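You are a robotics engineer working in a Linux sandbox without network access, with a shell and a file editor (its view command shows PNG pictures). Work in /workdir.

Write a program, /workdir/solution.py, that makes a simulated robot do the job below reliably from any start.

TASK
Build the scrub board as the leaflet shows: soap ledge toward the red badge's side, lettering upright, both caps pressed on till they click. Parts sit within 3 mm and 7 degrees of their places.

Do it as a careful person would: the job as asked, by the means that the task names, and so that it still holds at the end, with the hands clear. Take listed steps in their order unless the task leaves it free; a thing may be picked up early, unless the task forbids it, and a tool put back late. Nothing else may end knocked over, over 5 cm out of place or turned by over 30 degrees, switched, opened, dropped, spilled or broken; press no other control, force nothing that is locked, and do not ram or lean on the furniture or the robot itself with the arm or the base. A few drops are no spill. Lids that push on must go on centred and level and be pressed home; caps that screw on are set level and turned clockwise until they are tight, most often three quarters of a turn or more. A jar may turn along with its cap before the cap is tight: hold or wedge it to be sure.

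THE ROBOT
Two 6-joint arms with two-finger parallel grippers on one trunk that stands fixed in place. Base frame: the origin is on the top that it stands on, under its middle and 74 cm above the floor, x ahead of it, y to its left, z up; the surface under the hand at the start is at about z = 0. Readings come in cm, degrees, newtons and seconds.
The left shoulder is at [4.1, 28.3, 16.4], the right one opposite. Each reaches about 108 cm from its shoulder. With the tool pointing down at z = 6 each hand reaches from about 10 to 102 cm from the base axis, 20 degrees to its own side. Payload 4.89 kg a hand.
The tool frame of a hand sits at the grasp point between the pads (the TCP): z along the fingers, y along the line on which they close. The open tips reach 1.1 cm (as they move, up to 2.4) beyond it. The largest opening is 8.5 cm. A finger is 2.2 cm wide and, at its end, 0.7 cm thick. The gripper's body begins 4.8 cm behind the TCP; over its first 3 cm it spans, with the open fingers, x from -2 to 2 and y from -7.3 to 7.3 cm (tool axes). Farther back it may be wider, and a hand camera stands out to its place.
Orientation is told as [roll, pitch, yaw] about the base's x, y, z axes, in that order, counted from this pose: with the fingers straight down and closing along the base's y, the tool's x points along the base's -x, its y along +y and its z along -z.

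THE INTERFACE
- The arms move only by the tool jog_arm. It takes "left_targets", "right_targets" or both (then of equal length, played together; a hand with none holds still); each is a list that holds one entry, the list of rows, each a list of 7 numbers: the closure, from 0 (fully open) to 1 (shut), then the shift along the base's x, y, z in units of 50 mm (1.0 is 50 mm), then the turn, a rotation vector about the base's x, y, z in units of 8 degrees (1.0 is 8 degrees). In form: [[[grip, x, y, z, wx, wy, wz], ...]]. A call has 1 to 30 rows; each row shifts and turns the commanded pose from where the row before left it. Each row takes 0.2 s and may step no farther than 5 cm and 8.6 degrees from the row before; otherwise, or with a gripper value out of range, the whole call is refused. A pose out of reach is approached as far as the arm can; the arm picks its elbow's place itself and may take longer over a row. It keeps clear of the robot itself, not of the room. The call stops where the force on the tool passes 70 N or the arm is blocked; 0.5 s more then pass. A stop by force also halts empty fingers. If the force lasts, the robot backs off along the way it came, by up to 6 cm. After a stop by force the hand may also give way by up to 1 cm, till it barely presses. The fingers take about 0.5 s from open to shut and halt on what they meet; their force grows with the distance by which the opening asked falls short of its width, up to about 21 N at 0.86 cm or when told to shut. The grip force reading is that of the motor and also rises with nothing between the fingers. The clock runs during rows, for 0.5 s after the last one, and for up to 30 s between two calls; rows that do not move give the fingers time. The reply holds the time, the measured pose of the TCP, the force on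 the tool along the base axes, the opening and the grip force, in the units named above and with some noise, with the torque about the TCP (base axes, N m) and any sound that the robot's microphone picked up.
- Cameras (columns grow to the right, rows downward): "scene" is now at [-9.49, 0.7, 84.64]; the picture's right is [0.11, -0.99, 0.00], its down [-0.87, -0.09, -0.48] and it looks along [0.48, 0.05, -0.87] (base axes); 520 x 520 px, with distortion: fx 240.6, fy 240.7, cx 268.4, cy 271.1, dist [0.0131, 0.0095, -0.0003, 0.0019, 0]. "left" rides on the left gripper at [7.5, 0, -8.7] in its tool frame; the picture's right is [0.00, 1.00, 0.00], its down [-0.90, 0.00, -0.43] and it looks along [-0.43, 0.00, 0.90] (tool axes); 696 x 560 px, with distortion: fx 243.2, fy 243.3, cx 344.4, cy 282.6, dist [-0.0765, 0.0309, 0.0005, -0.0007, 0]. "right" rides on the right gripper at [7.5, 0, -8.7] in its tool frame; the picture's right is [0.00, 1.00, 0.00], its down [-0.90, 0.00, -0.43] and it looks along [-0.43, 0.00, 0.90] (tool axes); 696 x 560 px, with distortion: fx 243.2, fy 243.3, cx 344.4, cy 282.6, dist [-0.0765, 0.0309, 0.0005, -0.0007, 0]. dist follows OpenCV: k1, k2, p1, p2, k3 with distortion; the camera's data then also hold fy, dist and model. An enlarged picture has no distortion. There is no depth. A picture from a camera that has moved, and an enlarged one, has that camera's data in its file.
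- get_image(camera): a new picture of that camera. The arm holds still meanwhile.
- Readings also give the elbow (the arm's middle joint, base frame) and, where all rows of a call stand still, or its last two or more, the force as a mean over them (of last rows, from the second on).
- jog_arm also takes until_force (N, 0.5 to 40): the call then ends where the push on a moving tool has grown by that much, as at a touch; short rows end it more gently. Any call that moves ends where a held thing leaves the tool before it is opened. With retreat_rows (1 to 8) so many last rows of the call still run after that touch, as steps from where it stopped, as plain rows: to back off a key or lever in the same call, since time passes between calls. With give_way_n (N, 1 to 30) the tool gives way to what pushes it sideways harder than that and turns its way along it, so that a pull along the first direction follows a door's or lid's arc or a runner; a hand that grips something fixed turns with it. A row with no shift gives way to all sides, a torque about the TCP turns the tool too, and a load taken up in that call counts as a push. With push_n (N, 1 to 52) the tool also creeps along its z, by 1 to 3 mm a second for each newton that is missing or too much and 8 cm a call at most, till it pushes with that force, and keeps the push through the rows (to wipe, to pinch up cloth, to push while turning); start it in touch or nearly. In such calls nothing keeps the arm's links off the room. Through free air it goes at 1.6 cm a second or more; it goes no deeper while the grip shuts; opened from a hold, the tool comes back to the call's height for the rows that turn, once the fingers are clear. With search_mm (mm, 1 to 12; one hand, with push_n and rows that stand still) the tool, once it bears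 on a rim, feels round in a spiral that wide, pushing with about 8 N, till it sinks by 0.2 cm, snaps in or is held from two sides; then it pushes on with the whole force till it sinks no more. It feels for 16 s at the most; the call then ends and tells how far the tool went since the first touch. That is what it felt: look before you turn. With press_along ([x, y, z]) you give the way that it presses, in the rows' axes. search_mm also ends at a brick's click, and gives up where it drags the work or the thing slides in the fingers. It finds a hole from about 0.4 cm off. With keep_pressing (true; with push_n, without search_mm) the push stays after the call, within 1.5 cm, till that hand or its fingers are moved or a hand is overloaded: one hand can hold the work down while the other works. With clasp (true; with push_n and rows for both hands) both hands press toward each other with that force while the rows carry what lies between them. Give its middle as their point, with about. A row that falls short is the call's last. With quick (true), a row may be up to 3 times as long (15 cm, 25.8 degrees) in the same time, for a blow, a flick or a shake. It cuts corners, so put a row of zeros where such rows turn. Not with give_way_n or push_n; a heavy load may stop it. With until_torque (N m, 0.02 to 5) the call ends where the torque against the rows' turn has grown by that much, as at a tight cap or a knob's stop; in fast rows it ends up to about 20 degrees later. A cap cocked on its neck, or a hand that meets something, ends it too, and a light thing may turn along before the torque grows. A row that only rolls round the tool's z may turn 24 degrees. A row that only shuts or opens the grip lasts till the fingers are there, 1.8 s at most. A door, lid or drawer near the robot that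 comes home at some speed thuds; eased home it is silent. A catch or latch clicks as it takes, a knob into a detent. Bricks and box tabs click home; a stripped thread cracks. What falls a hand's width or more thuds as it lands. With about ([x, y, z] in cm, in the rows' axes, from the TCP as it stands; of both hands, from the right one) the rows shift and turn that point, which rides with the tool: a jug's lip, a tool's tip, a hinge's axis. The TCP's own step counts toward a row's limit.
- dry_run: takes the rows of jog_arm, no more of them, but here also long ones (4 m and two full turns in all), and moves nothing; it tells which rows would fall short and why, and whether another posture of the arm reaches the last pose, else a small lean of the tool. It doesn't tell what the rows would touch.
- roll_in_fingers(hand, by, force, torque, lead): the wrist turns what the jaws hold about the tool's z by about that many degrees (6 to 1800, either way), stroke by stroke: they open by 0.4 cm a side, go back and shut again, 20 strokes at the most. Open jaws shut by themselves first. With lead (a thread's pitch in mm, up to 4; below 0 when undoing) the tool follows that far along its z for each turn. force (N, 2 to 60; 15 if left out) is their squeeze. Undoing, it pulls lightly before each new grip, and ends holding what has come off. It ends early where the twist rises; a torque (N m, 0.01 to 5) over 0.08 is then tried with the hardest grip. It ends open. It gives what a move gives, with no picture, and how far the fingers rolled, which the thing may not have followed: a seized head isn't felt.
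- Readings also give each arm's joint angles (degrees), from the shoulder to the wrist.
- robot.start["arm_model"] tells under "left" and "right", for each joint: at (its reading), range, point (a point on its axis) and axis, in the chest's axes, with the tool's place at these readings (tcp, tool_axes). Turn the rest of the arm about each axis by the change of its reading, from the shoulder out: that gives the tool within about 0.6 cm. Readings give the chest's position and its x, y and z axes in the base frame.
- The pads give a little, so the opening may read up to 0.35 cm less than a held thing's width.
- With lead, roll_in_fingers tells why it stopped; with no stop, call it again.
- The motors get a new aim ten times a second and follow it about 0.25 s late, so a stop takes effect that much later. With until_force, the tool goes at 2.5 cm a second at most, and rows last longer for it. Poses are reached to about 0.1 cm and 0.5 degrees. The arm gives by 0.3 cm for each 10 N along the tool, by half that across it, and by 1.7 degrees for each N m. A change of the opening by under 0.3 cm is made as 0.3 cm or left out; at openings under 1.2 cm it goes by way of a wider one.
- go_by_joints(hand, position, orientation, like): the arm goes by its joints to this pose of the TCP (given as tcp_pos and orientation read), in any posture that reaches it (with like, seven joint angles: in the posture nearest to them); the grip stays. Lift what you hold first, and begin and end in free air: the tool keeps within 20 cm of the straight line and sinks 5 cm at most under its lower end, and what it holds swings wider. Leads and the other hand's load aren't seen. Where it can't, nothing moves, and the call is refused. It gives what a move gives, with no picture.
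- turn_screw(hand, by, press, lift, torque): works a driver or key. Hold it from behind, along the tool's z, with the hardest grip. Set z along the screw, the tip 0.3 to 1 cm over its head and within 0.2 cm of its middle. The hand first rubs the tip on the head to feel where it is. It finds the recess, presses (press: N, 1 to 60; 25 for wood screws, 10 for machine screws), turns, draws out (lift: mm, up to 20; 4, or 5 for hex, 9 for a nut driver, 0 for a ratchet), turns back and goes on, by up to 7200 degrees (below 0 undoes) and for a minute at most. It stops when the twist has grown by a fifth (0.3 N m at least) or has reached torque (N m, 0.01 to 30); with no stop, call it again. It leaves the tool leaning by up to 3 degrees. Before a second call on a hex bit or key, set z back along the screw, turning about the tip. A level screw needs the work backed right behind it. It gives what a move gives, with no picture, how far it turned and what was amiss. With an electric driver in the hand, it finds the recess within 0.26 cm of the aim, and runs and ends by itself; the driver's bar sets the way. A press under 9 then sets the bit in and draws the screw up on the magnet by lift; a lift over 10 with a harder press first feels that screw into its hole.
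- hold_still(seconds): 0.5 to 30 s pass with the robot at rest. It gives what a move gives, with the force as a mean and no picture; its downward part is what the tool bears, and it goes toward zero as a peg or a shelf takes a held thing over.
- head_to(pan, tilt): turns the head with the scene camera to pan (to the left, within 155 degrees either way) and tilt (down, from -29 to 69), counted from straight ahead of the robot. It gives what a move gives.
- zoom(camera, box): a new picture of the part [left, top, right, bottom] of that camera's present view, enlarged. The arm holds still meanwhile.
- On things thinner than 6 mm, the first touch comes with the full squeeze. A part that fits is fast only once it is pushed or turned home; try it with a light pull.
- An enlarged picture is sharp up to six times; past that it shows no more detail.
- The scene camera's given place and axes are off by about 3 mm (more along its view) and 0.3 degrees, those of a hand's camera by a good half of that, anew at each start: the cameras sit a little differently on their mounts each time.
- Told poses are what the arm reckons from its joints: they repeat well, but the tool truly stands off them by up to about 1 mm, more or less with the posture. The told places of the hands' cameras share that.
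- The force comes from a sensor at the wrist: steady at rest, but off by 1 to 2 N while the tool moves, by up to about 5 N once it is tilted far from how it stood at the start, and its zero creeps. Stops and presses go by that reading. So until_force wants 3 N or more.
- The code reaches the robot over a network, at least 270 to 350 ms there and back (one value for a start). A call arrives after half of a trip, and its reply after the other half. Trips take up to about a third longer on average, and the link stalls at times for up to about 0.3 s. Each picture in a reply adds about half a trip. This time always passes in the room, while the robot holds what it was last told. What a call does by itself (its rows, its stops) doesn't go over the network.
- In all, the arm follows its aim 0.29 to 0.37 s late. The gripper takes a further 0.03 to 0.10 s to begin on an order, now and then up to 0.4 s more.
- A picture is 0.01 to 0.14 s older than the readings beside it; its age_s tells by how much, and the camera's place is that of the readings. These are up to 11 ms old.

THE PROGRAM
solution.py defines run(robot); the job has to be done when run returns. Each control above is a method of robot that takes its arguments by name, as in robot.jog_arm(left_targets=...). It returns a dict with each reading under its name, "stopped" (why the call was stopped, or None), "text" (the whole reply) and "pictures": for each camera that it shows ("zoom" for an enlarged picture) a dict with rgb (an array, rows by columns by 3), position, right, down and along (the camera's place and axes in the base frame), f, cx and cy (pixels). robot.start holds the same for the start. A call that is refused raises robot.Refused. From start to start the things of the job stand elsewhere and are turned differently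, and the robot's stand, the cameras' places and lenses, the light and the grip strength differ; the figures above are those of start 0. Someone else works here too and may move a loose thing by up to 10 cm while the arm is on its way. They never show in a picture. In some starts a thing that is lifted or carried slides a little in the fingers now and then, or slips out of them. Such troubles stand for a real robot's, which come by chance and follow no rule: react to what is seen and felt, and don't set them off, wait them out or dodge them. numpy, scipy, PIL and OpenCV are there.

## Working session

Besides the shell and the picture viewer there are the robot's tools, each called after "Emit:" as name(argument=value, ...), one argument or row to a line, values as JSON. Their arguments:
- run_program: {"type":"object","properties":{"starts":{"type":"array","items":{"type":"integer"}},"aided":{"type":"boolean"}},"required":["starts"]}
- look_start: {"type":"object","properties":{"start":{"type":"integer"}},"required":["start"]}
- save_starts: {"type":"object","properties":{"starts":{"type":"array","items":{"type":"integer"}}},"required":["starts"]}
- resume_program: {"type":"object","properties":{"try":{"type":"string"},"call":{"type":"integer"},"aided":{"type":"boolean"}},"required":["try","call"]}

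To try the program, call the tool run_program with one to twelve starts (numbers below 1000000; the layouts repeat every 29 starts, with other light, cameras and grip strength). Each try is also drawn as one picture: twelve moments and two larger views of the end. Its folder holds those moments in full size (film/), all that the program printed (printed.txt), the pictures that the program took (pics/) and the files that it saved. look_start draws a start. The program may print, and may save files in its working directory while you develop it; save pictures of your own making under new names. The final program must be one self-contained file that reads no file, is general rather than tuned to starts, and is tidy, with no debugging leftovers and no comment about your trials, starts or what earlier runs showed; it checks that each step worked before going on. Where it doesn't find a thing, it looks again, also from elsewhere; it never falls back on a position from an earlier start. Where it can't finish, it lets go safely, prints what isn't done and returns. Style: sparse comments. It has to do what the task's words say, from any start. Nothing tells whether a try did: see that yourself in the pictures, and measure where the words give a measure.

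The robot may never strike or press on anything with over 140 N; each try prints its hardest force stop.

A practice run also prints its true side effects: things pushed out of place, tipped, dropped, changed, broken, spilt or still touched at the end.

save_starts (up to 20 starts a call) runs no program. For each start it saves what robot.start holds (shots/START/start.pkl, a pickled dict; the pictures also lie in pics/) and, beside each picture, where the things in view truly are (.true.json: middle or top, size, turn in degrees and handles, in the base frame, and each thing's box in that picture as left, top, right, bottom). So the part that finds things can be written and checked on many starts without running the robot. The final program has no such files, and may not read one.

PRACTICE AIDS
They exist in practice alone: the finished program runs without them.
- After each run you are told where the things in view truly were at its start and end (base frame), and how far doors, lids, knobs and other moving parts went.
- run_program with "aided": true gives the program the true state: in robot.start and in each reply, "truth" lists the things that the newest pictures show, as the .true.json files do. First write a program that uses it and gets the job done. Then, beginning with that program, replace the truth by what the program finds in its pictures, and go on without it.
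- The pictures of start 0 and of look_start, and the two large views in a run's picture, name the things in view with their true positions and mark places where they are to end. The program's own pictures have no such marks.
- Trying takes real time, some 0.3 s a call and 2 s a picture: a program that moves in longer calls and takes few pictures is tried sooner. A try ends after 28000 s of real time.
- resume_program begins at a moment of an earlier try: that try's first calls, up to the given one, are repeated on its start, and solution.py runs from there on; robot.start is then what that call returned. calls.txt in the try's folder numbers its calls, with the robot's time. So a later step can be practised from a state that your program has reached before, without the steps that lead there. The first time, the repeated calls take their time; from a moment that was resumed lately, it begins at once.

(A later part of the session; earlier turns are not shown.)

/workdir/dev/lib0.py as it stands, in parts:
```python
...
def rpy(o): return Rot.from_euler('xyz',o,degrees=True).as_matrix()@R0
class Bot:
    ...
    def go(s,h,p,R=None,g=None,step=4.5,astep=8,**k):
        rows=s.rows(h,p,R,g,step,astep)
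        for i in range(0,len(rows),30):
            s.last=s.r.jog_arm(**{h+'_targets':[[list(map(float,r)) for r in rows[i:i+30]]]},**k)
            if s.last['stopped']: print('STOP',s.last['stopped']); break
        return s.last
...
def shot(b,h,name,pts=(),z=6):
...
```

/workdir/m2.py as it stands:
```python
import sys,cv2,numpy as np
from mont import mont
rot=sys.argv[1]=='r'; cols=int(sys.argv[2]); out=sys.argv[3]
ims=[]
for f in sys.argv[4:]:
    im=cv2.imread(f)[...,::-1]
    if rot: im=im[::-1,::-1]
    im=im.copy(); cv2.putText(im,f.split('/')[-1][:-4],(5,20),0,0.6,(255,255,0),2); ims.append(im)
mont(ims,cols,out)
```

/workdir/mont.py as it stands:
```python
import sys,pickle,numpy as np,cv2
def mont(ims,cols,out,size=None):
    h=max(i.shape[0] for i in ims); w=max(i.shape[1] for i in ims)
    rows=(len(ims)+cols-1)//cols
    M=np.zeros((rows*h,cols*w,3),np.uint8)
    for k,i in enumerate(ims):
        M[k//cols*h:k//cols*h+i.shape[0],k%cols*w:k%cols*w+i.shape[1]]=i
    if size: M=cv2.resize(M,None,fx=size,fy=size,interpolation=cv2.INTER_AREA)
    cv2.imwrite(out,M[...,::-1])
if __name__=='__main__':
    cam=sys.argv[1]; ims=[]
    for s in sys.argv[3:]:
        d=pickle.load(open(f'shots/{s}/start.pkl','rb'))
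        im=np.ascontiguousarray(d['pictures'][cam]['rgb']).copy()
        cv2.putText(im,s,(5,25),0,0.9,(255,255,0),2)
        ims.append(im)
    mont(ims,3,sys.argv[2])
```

```bash
cd /workdir; D=runs/005_start0; python3 m2.py r 3 tmp/a.png $D/A_{0,1,2,3,4,5}.png;  python3 m2.py n 3 tmp/b.png $D/B_{0,1,2}.png $D/C_{0,1,2}.png; python3 m2.py r 3 tmp/c.png $D/D.png $D/D_{0,1,2,3,4}.png; python3 m2.py r 3 tmp/d.png $D/E_{0,2,3}.png $D/F_{0,1,2}.png $D/G_{0,1,2}.png
```

```text
(no output)
```

View /workdir/tmp/a.png

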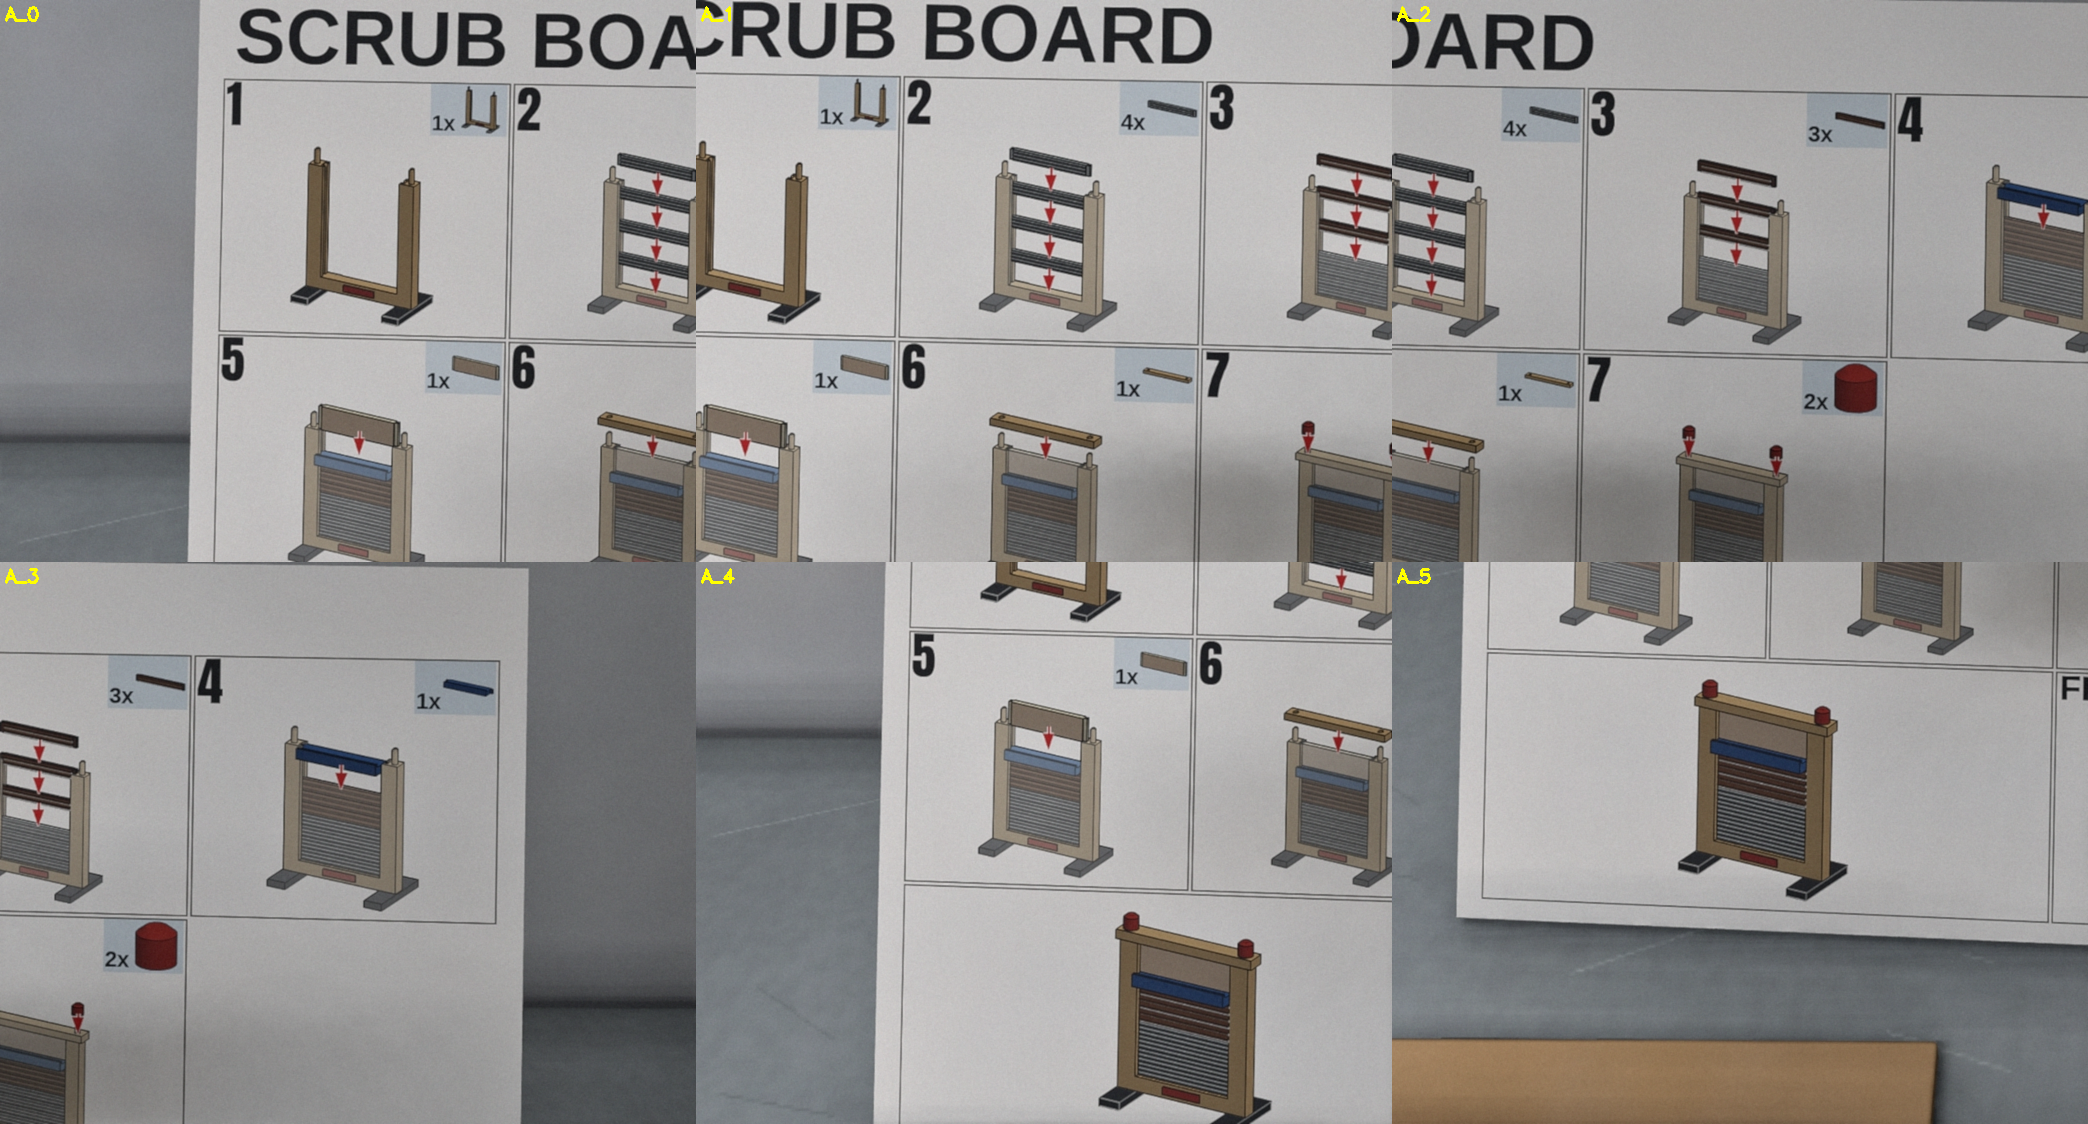

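View /workdir/tmp/b.png

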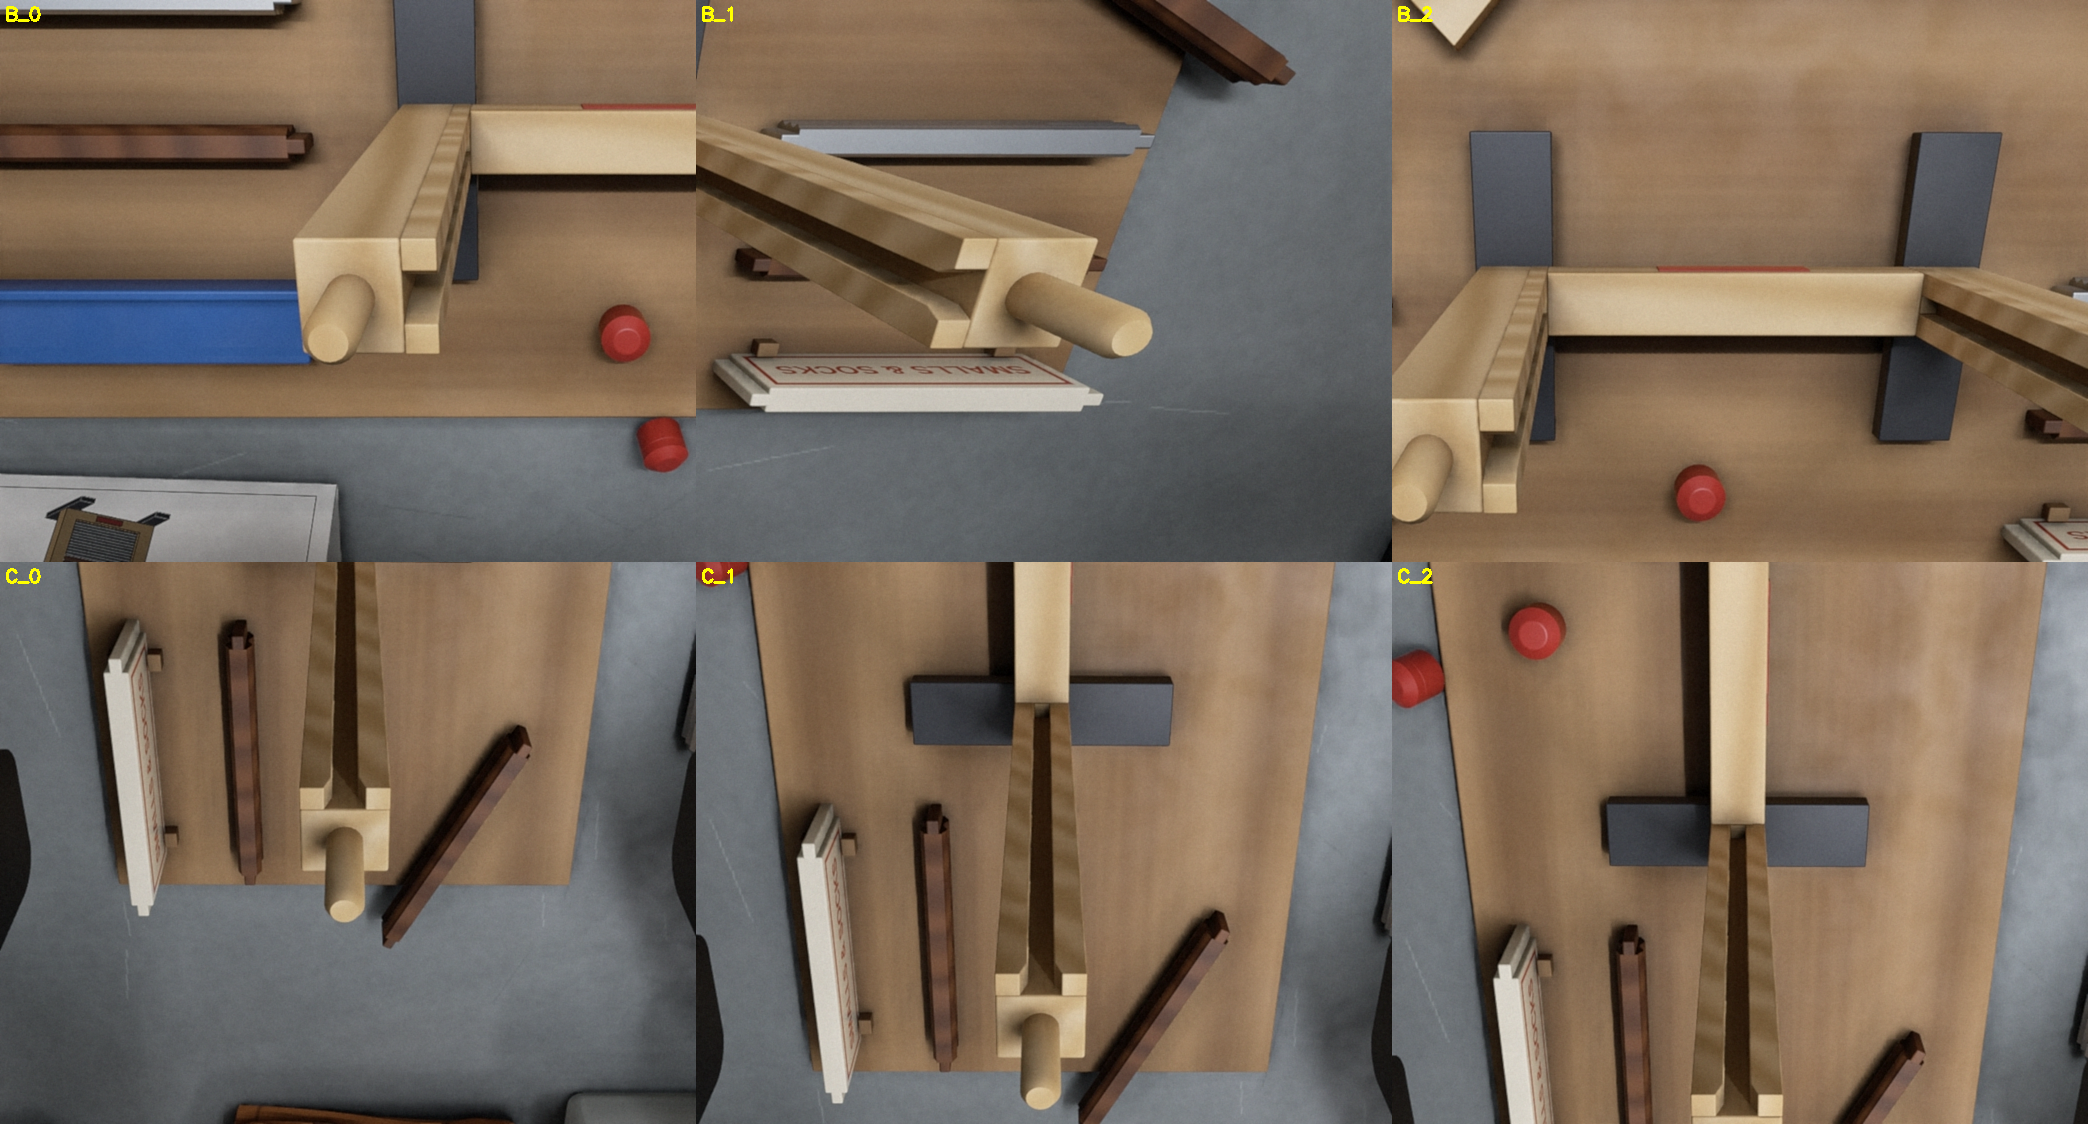

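View /workdir/tmp/c.png

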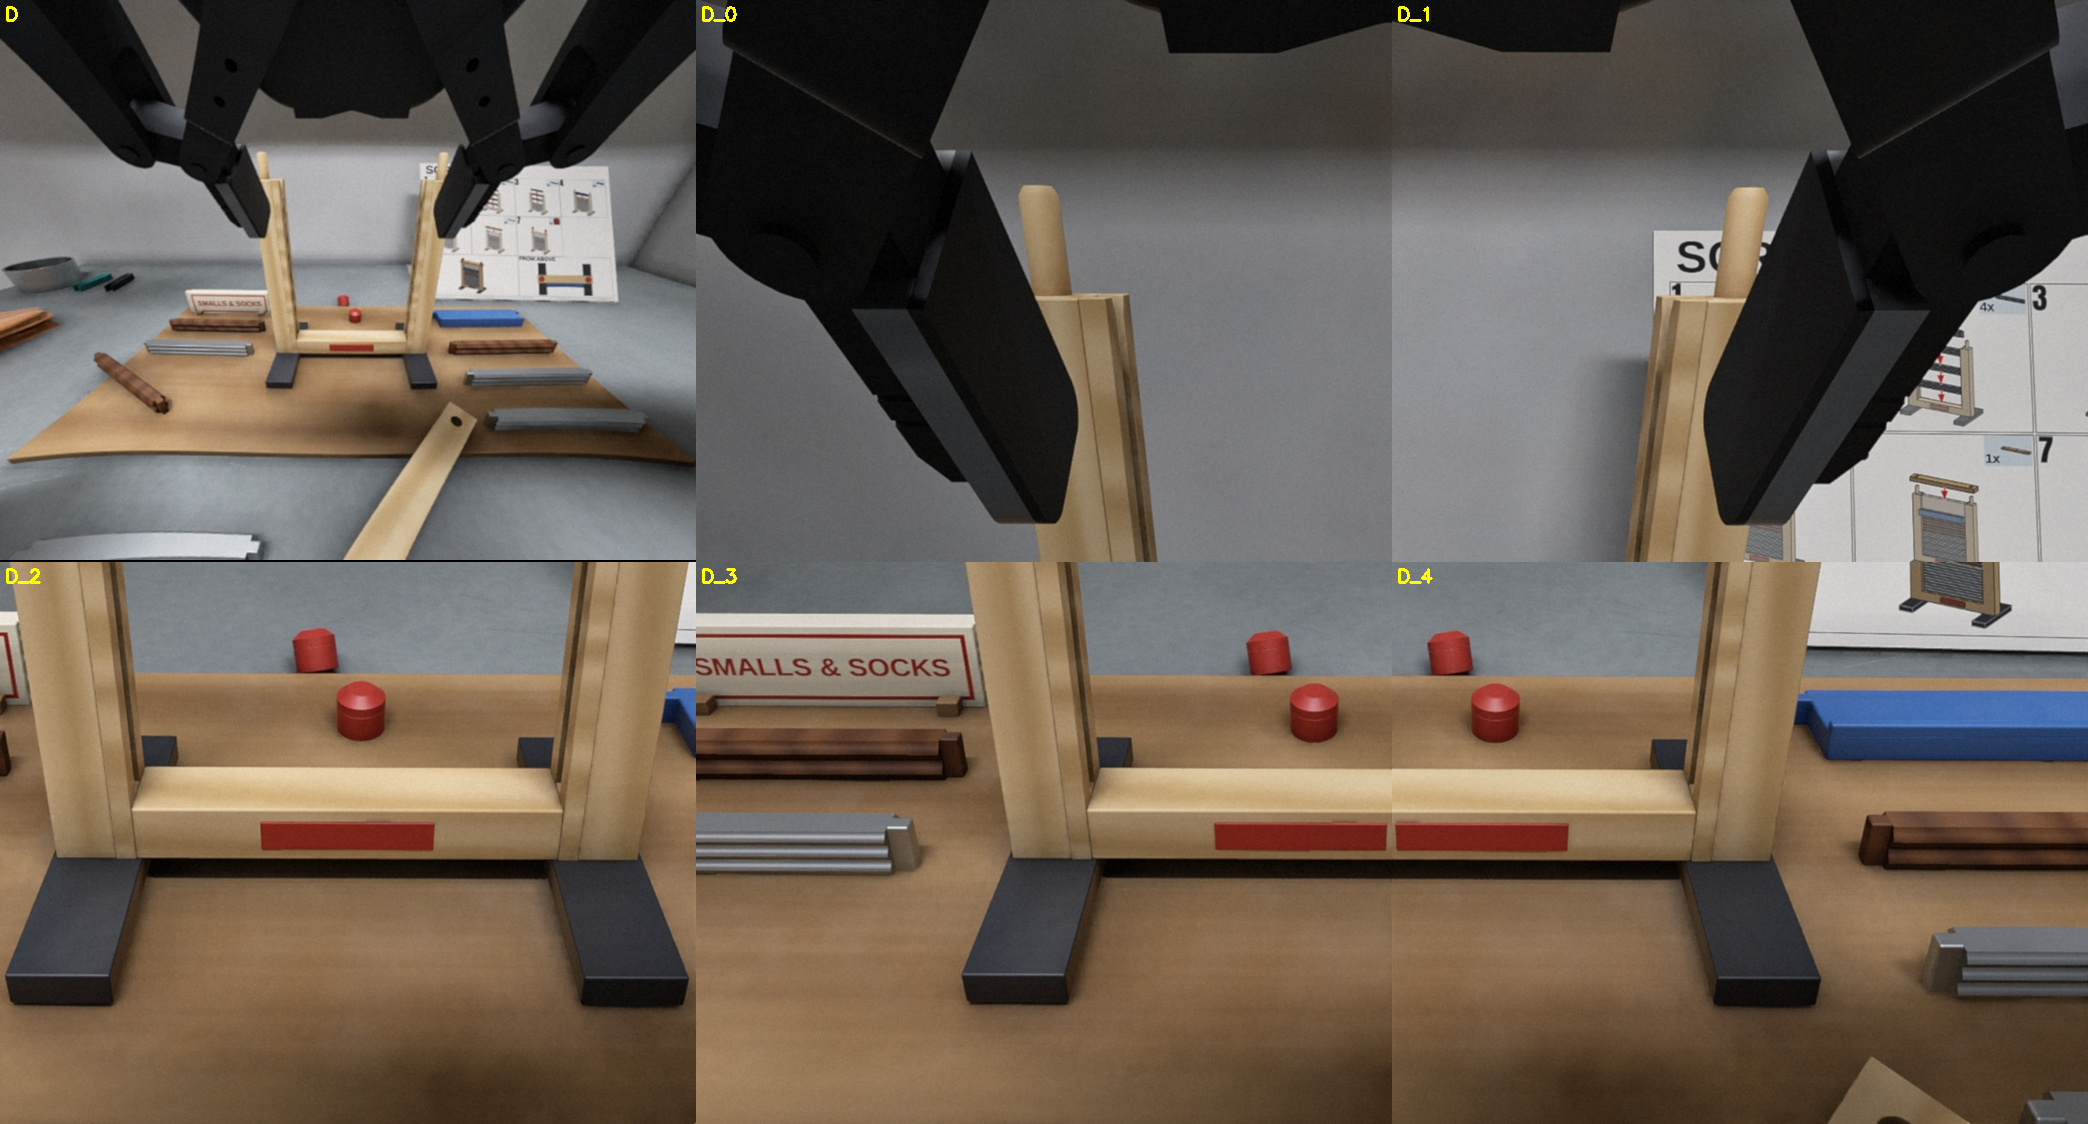

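View /workdir/tmp/d.png

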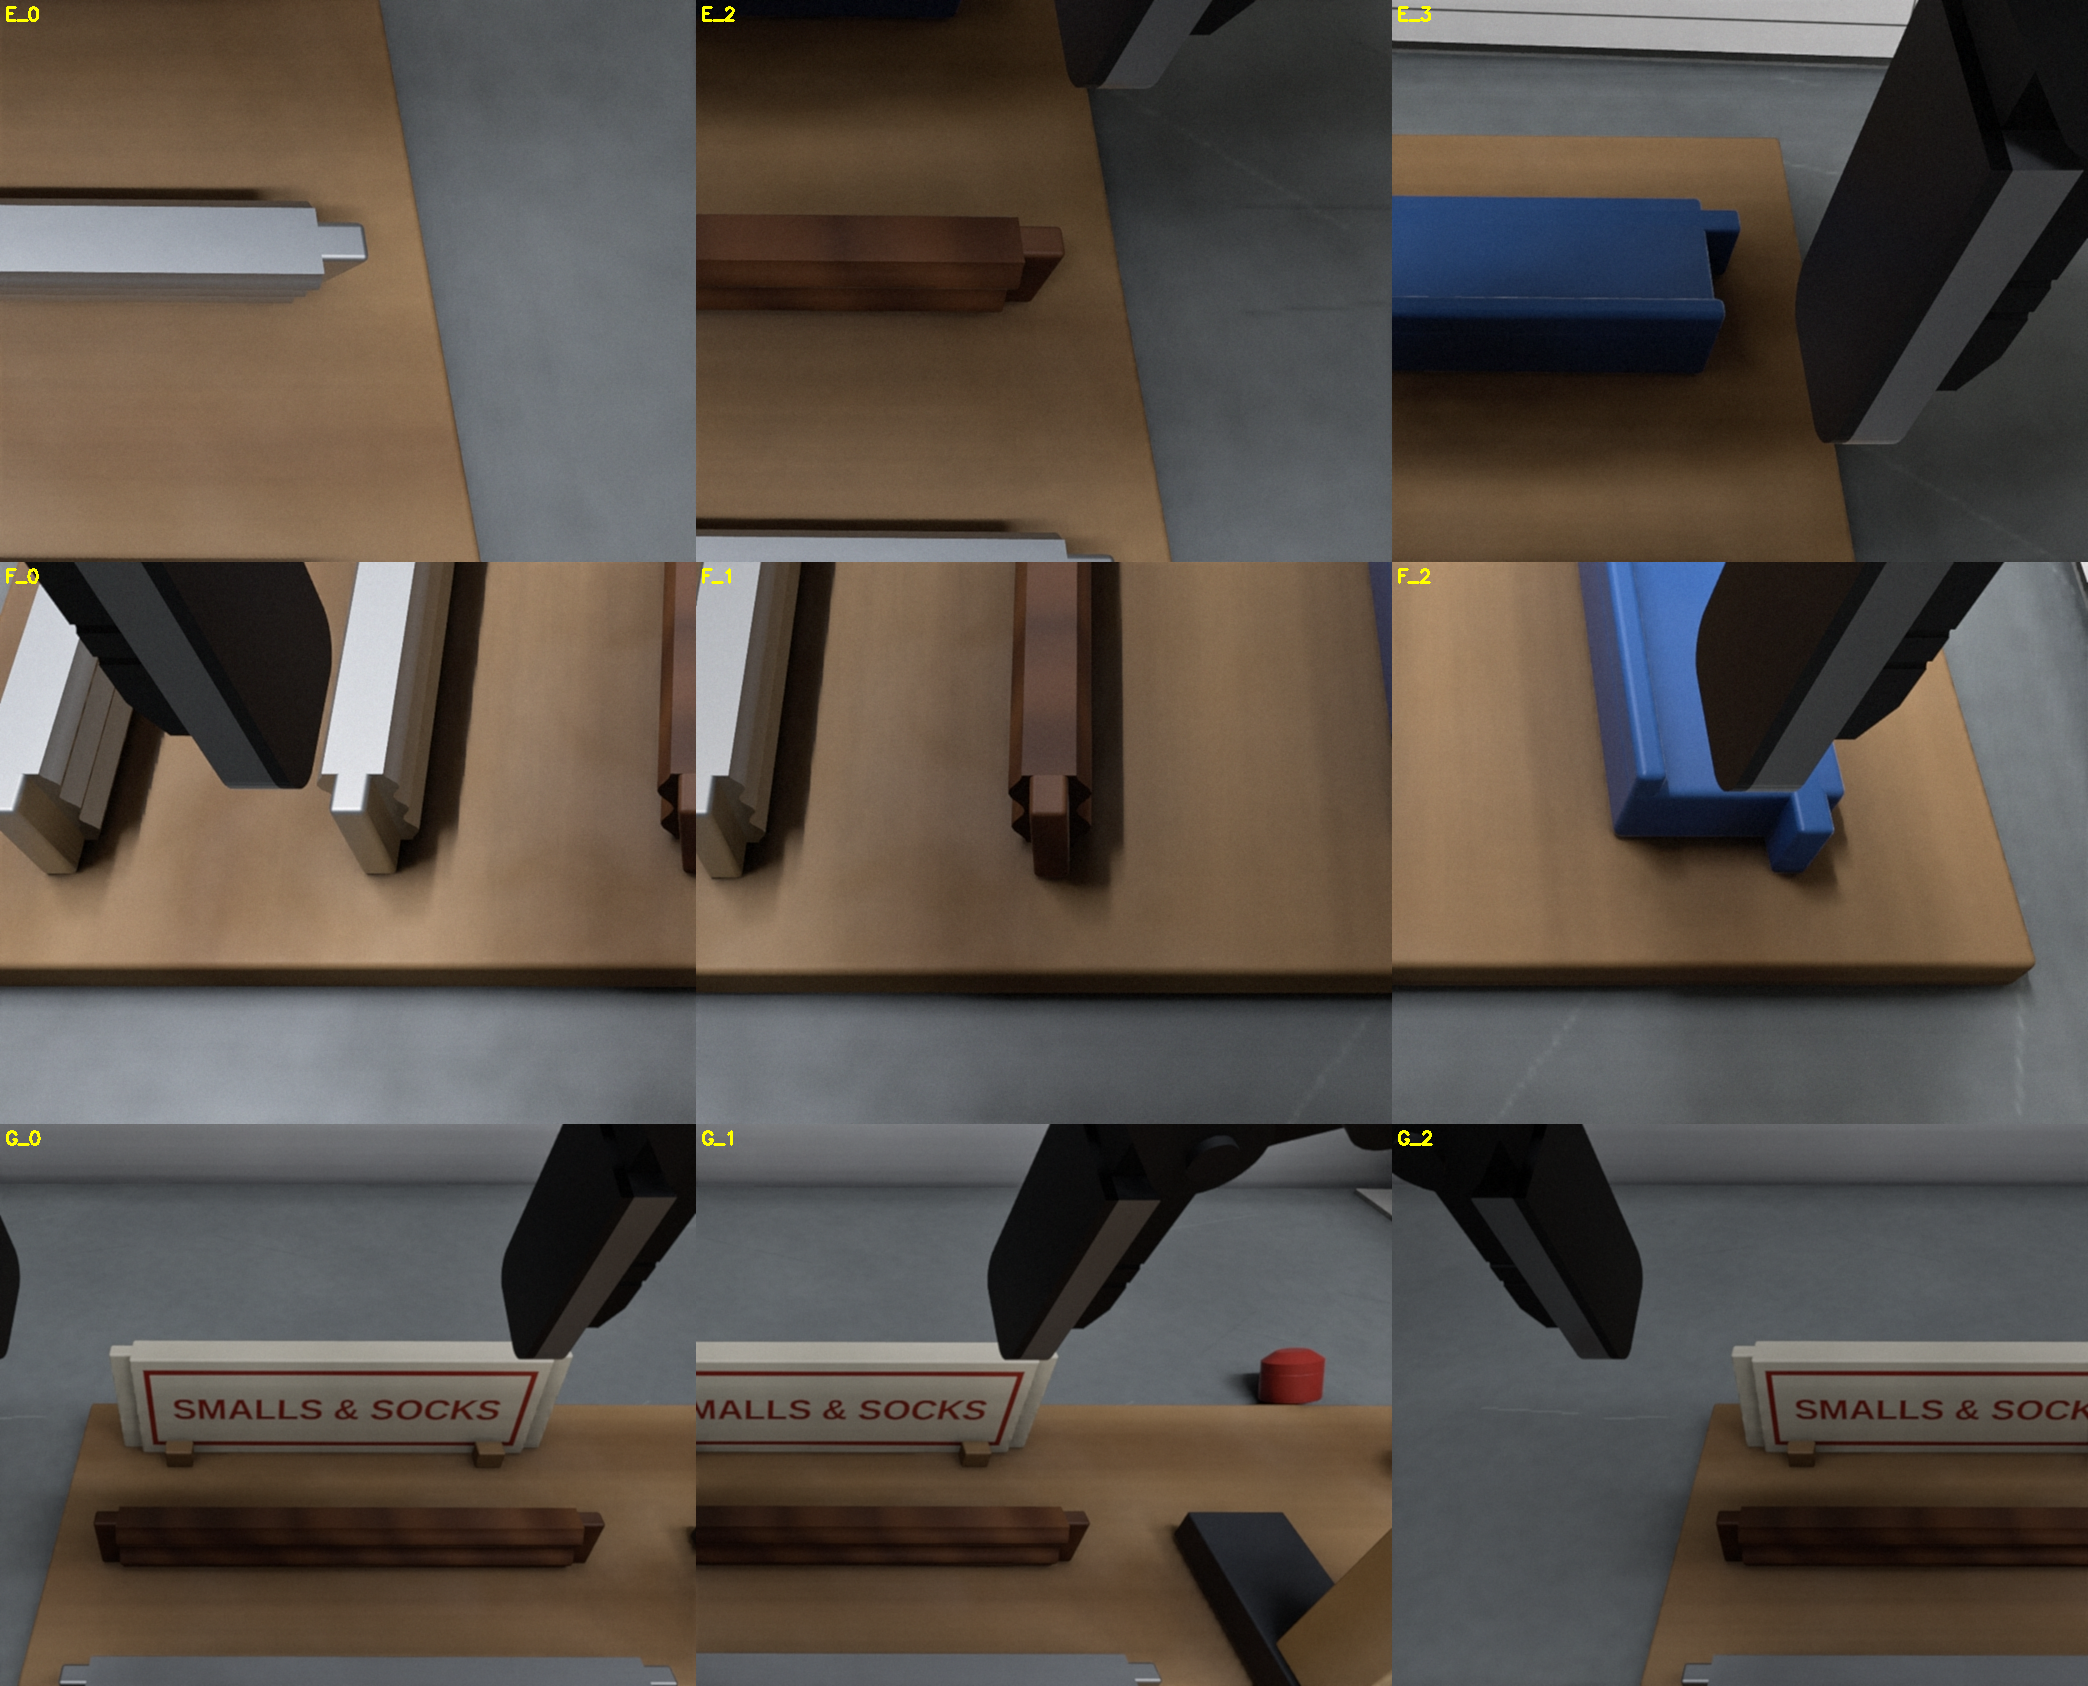

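```bash
cd /workdir; cat > meas.py <<'E'
import pickle,numpy as np,cv2
np.set_printoptions(precision=3,suppress=True,linewidth=160)
def L(f): return pickle.load(open(f+'.pkl','rb'))
def ray(p,u,v):
    x=(u-p['cx'])/p['f']; y=(v-p['cy'])/p.get('fy',p['f'])
    if 'dist' in p:
        x,y=cv2.undistortPoints(np.array([[[x,y]]]),np.eye(3),np.array(p['dist'],float)).ravel()
    d=x*p['right']+y*p['down']+p['along']; return d/np.linalg.norm(d)
def onp(p,u,v,val,ax=2):
    d=ray(p,u,v); return p['position']+d*(val-p['position'][ax])/d[ax]
def tri(obs):
    A=np.zeros((3,3));b=np.zeros(3)
    for p,u,v in obs:
        d=ray(p,u,v); M=np.eye(3)-np.outer(d,d); A+=M; b+=M@p['position']
    return np.linalg.solve(A,b)
E
cat > /tmp/m.py <<'E'
from meas import *
D='runs/005_start0/'
B0,B1,B2,C0,C1,C2,D0,D1,D2=[L(D+n) for n in 'B_0 B_1 B_2 C_0 C_1 C_2 D_0 D_1 D_2'.split()]
r=lambda u,v:(695-u,561-v)
print('tri lip corner',tri([(B1,964-696,239),(C0,389,789-562),(D0,*r(1129-696,294))]))
print('tri dowel top',tri([(B1,1131-696,337),(C0,345,910-562),(D0,*r(1038-696,185))]))
for z in [24.1]:
  print('B0',[onp(B0,*q,z) for q in [(294,238),(400,238),(436,238),(437,270),(439,324),(439,353),(404,352)]])
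  print('B1',[onp(B1,q[0]-696,q[1],z) for q in [(1097,239),(997,239),(964,239),(954,269),(938,320),(929,348),(1058,346)]])
  print('C0',[onp(C0,q[0],q[1]-562,z) for q in [(301,789),(324,789),(366,789),(389,789),(301,809),(389,809),(302,870),(388,870)]])
print('dowel',onp(B0,329,343,27.1),onp(B1,1131-696,337,27.1),onp(C0,345,910-562,27.1),onp(C0,326,900-562,26.8),onp(C0,364,900-562,26.8))
print('D2 front', [onp(D2,*r(q[0],q[1]-562),35.8,0) for q in [(56,857),(134,857),(134,811),(261,822),(434,850),(560,812),(640,859)]])
print('feet',[onp(D2,*r(q[0],q[1]-562),30.9,0) for q in [(6,976),(111,976),(111,1003),(581,978),(687,978)]])
print('groove', [onp(C1,q[0]-696,q[1]-562,10.3,1) for q in [(1027,964),(1054,964),(1020,974),(1061,974),(1034,706),(1050,706)]])
print('dowelD',[onp(D0,*r(q[0]-696,q[1]),37.1,0) for q in [(1019,197),(1058,197),(1023,186),(1052,186)]])
E0,E2,E3,F0,F1,F2=[L(D+n) for n in 'E_0 E_2 E_3 F_0 F_1 F_2'.split()]
print('zinc',[onp(E0,*r(*q),2.9) for q in [(315,208),(318,224),(362,225),(367,257),(322,258),(324,273)]])
print('wood',[onp(E2,*r(q[0]-696,q[1]),2.9) for q in [(1019,218),(1020,227),(1060,228),(1063,254),(1024,261)]])
print('woodF',[onp(F1,*r(q[0]-696,q[1]-562),2.9) for q in [(1021,775),(1078,775),(1032,812),(1067,812)]])
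print('zincF',[onp(F0,*r(q[0],q[1]-562),2.9) for q in [(322,773),(384,773),(331,810),(362,810)]])
print('ledge',[onp(E3,*r(q[0]-1392,q[1]),2.4) for q in [(1699,200),(1701,212),(1738,212),(1739,230),(1705,230)]],[onp(E3,*r(q[0]-1392,q[1]),2.8) for q in [(1720,300),(1724,316)]],onp(E3,*r(1703-1392,373),0.9))
E
PYTHONPATH=. python3 /tmp/m.py
```

```text
Traceback (most recent call last):
  File "/tmp/m.py", line 1, in <module>
    from meas import *
  File "/workdir/meas.py", line 1, in <module>
    import pickle,numpy as np,cv2
ModuleNotFoundError: No module named 'cv2'
```

```bash
cd /workdir; sed -i 's/for z in \[24.1\]/for z in [24.9]/' _m.py; python3 _m.py | sed -n 3,5p; python3 - <<'E'
import cv2
D='runs/005_start0/'
from mont import mont
ims=[]
for n,(u,v) in [('B_1',(320,290)),('C_1',(345,450)),('B_0',(370,295))]:
    im=cv2.imread(D+n+'.png')[v-90:v+90,u-110:u+140]
    ims.append(cv2.resize(im,None,fx=2.7,fy=2.7,interpolation=cv2.INTER_CUBIC)[...,::-1])
im=cv2.imread(D+'D_2.png')[::-1,::-1][70:200,270:430]; ims.append(cv2.resize(im,None,fx=3.7,fy=3.7,interpolation=cv2.INTER_CUBIC)[...,::-1])
im=cv2.imread(D+'F_0.png')[::-1,::-1][180:330,290:470]; ims.append(cv2.resize(im,None,fx=3.2,fy=3.2,interpolation=cv2.INTER_CUBIC)[...,::-1])
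im=cv2.imread(D+'D_3.png')[::-1,::-1][150:330,130:330]; ims.append(cv2.resize(im,None,fx=2.7,fy=2.7,interpolation=cv2.INTER_CUBIC)[...,::-1])
mont(ims,3,'tmp/a.png')
E
```

```text
B0 [array([36.106, -7.134, 24.9  ]), array([36.114, -5.112, 24.9  ]), array([36.116, -4.425, 24.9  ]), array([36.743, -4.428, 24.9  ]), array([37.845, -4.428, 24.9  ]), array([38.461, -4.449, 24.9  ]), array([38.436, -5.154, 24.9  ])]
B1 [array([36.205, 12.791, 24.9  ]), array([36.198, 10.773, 24.9  ]), array([36.195, 10.108, 24.9  ]), array([36.813, 10.094, 24.9  ]), array([37.906, 10.092, 24.9  ]), array([38.53 , 10.086, 24.9  ]), array([38.497, 12.816, 24.9  ])]
C0 [array([38.397, 10.44 , 24.9  ]), array([37.802, 10.439, 24.9  ]), array([36.716, 10.438, 24.9  ]), array([36.121, 10.438, 24.9  ]), array([38.41 , 11.079, 24.9  ]), array([36.109, 11.077, 24.9  ]), array([38.426, 13.121, 24.9  ]), array([36.098, 13.119, 24.9  ])]
```

View /workdir/tmp/a.png

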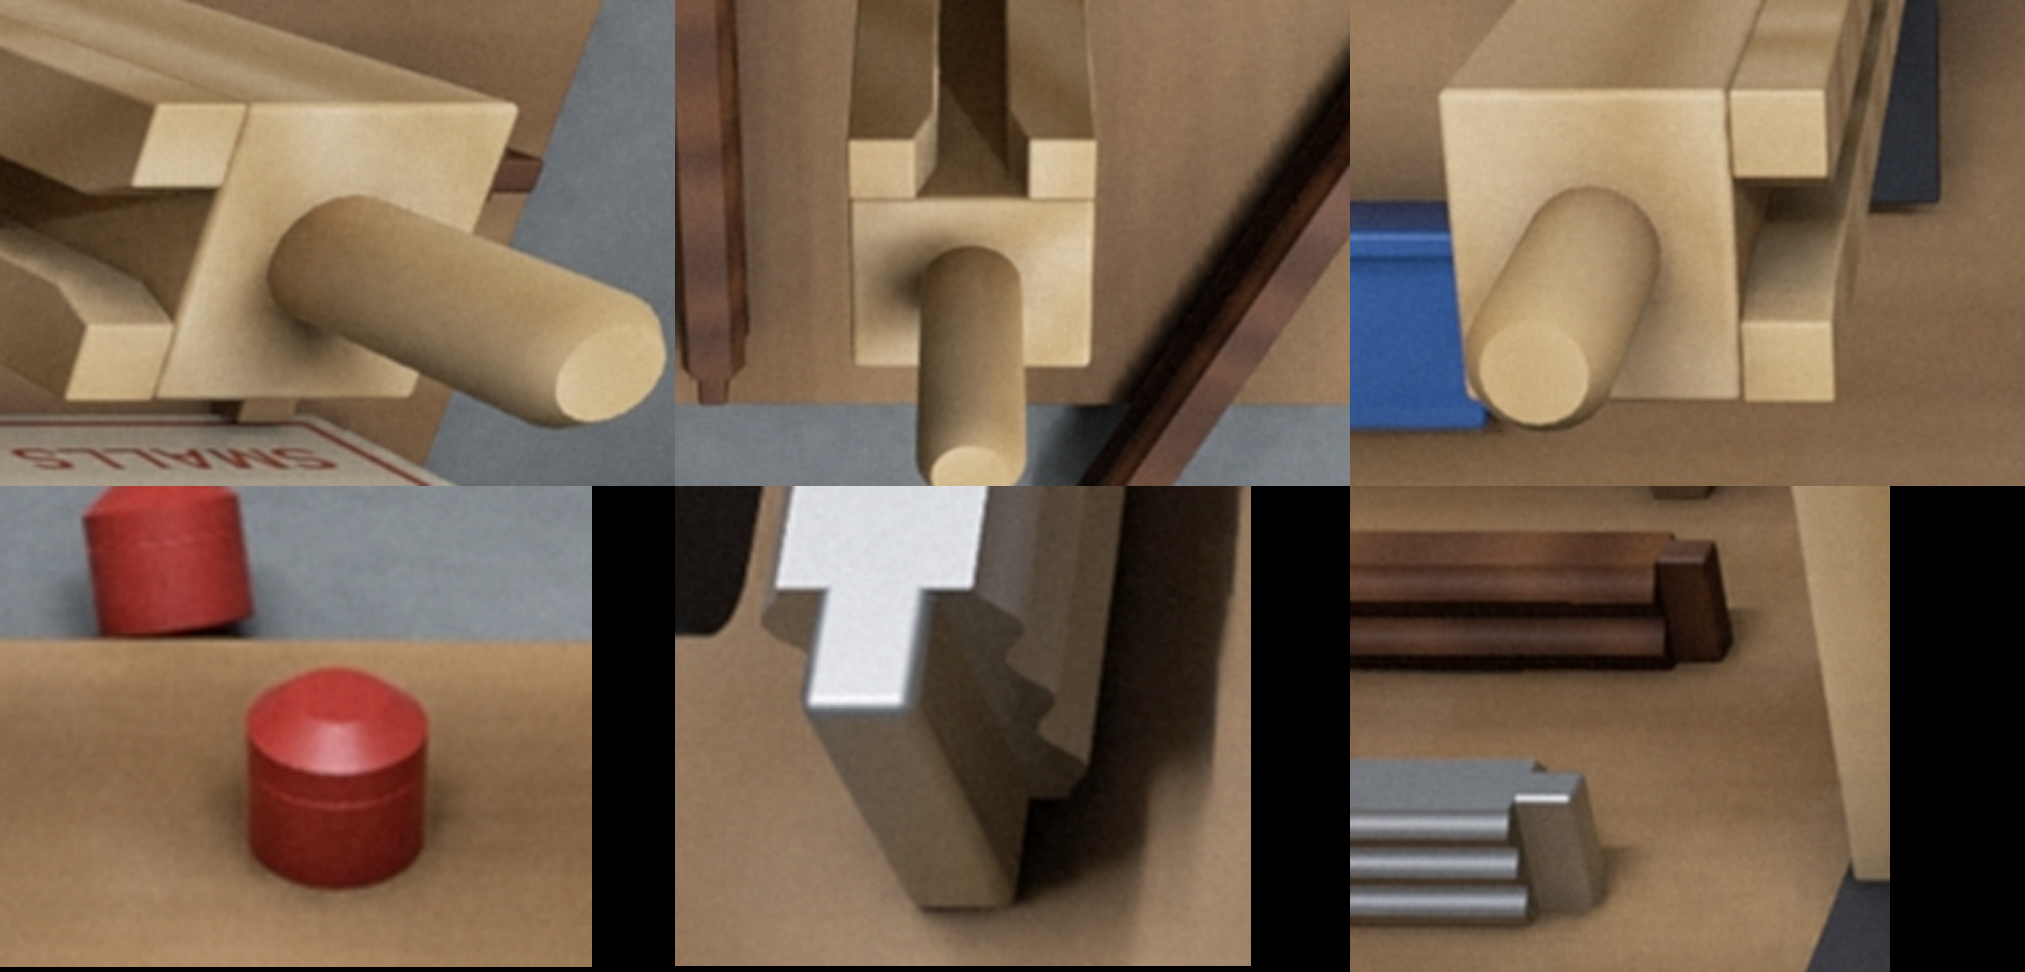

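```bash
cd /workdir; cat dev/lib0.py > solution.py; cat >> solution.py <<'E'
def run(robot):
    b=Bot(robot)
    b.go('left',[30,35,36])
    r=b.go('right',[28,-8,36],rpy([0,0,0]))
    b.go('left',[28,22,36],rpy([0,-55,-90]))
    print(b.last['text'])
    shot(b,'left','A',[(26,-8,42),(28,-8,58)],z=2.5)
    b.go('right',[28,-8,36],rpy([0,0,90]))
    shot(b,'left','B',[(28,-8,42)],z=2.5)
    for g in [0.5,0.7,0.85,1.0]:
        b.go('right',[28,-8,36],rpy([0,0,90]),g=g)
        r=robot.hold_still(seconds=0.5)
        print(g,r['right_grip_width'],r['right_tcp_pos'],r['right_orientation'])
        shot(b,'left','G%d'%(g*100),[(28,-8,39)],z=3.5)
        shot(b,'right','H%d'%(g*100))
    b.go('right',[30,-25,36],rpy([0,0,0]),g=0)
    b.go('left',[30,25,36],rpy([0,-70,0]))
    shot(b,'left','S')
    b.go('left',[30,25,46],rpy([0,-70,0]))
    shot(b,'left','S2')
    b.go('left',[30,25,36],rpy([0,0,0]))
    b.go('left',[16,18,30],rpy([0,-15,-90]))
    shot(b,'left','M')
    b.go('left',[28,10,36],rpy([0,0,-90]))
    b.go('left',[22,6,34],rpy([0,0,-170]))
    shot(b,'left','M2')
    print(b.last['text'])
E
```

```text
(no output)
```

Emit:
run_program(
  starts=[0],
)

```text
start 0: the program ran to its end; ended at 43 s after 40 calls; force stops 0; side effects: none; picture: runs/006_start0/film.png
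truly, at the start (base frame, cm): scrub board frame middle [37.1, 3.0, 14.0], turned -90.0 degrees; zinc slat middle [17.3, 17.4, 1.0], turned -92.0 degrees; zinc slat middle [31.9, -19.2, 1.9], turned -90.0 degrees; zinc slat middle [37.1, 25.2, 1.9], turned -90.0 degrees; zinc slat middle [26.3, -19.2, 1.9], turned -90.0 degrees; wooden slat middle [31.0, 30.8, 1.9], turned 63.0 degrees; wooden slat middle [37.5, -19.2, 1.9], turned -90.0 degrees; wooden slat middle [42.5, 25.2, 1.9], turned -90.0 degrees; soap ledge middle [45.4, -19.2, 1.9], turned -90.0 degrees; head panel middle [48.1, 25.2, 3.1], turned -90.0 degrees; crown rail middle [19.4, -1.3, 1.3], turned -44.0 degrees; dowel cap middle [45.9, 2.4, 2.0], turned -104.0 degrees; dowel cap middle [52.0, 4.7, 1.4], turned 43.0 degrees; scrap tray middle [60.0, 20.5, 70.4], turned -90.0 degrees; filter board middle [60.0, -2.0, 68.5], turned -90.0 degrees; filter head middle [60.0, -2.0, 77.2], turned -90.0 degrees
truly, at the end (base frame, cm): scrub board frame middle [37.1, 3.0, 14.0], turned -90.0 degrees; zinc slat middle [17.3, 17.4, 1.0], turned -92.0 degrees; zinc slat middle [31.9, -19.2, 1.9], turned -90.0 degrees; zinc slat middle [37.1, 25.2, 1.9], turned -90.0 degrees; zinc slat middle [26.3, -19.2, 1.9], turned -90.0 degrees; wooden slat middle [31.0, 30.8, 1.9], turned 63.0 degrees; wooden slat middle [37.5, -19.2, 1.9], turned -90.0 degrees; wooden slat middle [42.5, 25.2, 1.9], turned -90.0 degrees; soap ledge middle [45.4, -19.2, 1.9], turned -90.0 degrees; head panel middle [48.1, 25.2, 3.1], turned -90.0 degrees; crown rail middle [19.4, -1.3, 1.3], turned -44.0 degrees; dowel cap middle [45.9, 2.4, 2.0], turned -104.0 degrees; dowel cap middle [52.0, 4.7, 1.4], turned 43.0 degrees; scrubber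 parts board middle [37.1, 3.0, 0.9], turned -90.0 degrees; scrub board leaflet middle [63.3, -32.9, 13.3], turned -92.0 degrees
time_s: 6.8
left_tcp_pos: [27.9, 22.1, 36.01]
left_orientation: [0.3, -55.0, -90.3]
left_contact_force: [0.1, 0.5, 1.4]
left_ft_torque: [0.05, 0.06, 0.0]
left_grip_width: 8.51
left_grip_force: 0.0
left_joint angles: [-37.6, -42.1, 0.0, 119.6, 36.4, 49.5, -143.5]
left_elbow: [-16.21, 24.0, 47.9]
right_tcp_pos: [28.05, -8.01, 36.03]
right_orientation: [0.0, -0.1, 0.0]
right_contact_force: [0.7, -0.2, 0.2]
right_ft_torque: [0.03, 0.11, -0.01]
right_grip_width: 8.51
right_grip_force: 0.1
right_joint angles: [37.7, -14.9, 0.0, 100.9, 86.1, 90.0, 37.7]
right_elbow: [-3.11, -48.1, 57.48]
left joints allow a turn about the tool's z of: [30.0, -310.0]
chest position: [0.01, -0.0, 16.41]
chest axes: [[1.0, 0.0, 0.0], [0.0, 1.0, 0.0], [0.0, 0.0, 1.0]]
head pan, tilt: [6.1, 61.0]
0.5 4.29 [27.95, -8.0, 36.0] [0.0, 0.4, 89.7]
0.7 2.59 [28.06, -8.01, 35.99] [0.1, -0.1, 90.2]
0.85 1.28 [27.96, -8.02, 36.0] [0.1, -0.1, 90.2]
1.0 0.0 [28.05, -8.02, 35.99] [-0.4, -0.2, 89.7]
time_s: 42.2
left_tcp_pos: [28.45, 22.78, 36.54]
left_orientation: [1.5, -56.7, -69.7]
left_contact_force: [0.1, 0.6, 1.4]
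left_ft_torque: [0.01, 0.07, -0.06]
left_grip_width: 8.51
left_grip_force: 0.1
left_joint angles: [-62.7, -57.3, 0.0, 120.8, 18.7, 50.6, -148.4]
left_elbow: [-9.79, 9.92, 39.39]
left hand out of reach, approached as far as the arm can: row 1 (row 1: the arm would meet the robot's body; short by 1.2 cm and 7.0 degrees)
right_tcp_pos: [29.93, -25.01, 36.02]
right_orientation: [0.0, 0.2, 0.1]
right_contact_force: [0.3, 0.3, -0.2]
right_ft_torque: [-0.06, 0.07, 0.02]
right_grip_width: 8.48
right_grip_force: 0.0
right_joint angles: [8.2, -31.6, 0.0, 110.4, 78.6, 90.0, 8.0]
right_elbow: [-16.18, -44.49, 52.61]
left joints allow a turn about the tool's z of: [20.0, 0.0]
chest position: [0.01, -0.0, 16.41]
chest axes: [[1.0, 0.0, 0.0], [0.0, 1.0, 0.0], [0.0, 0.0, 1.0]]
head pan, tilt: [6.1, 61.0]
```

```bash
cd /workdir; D=runs/006_start0; python3 m2.py r 3 tmp/a.png $D/{A,A_0,A_1,B_0,G70_0,G100_0,S,S2,H85}.png; cat $D/printed.txt | grep STOP
```

```text
(no output)
```

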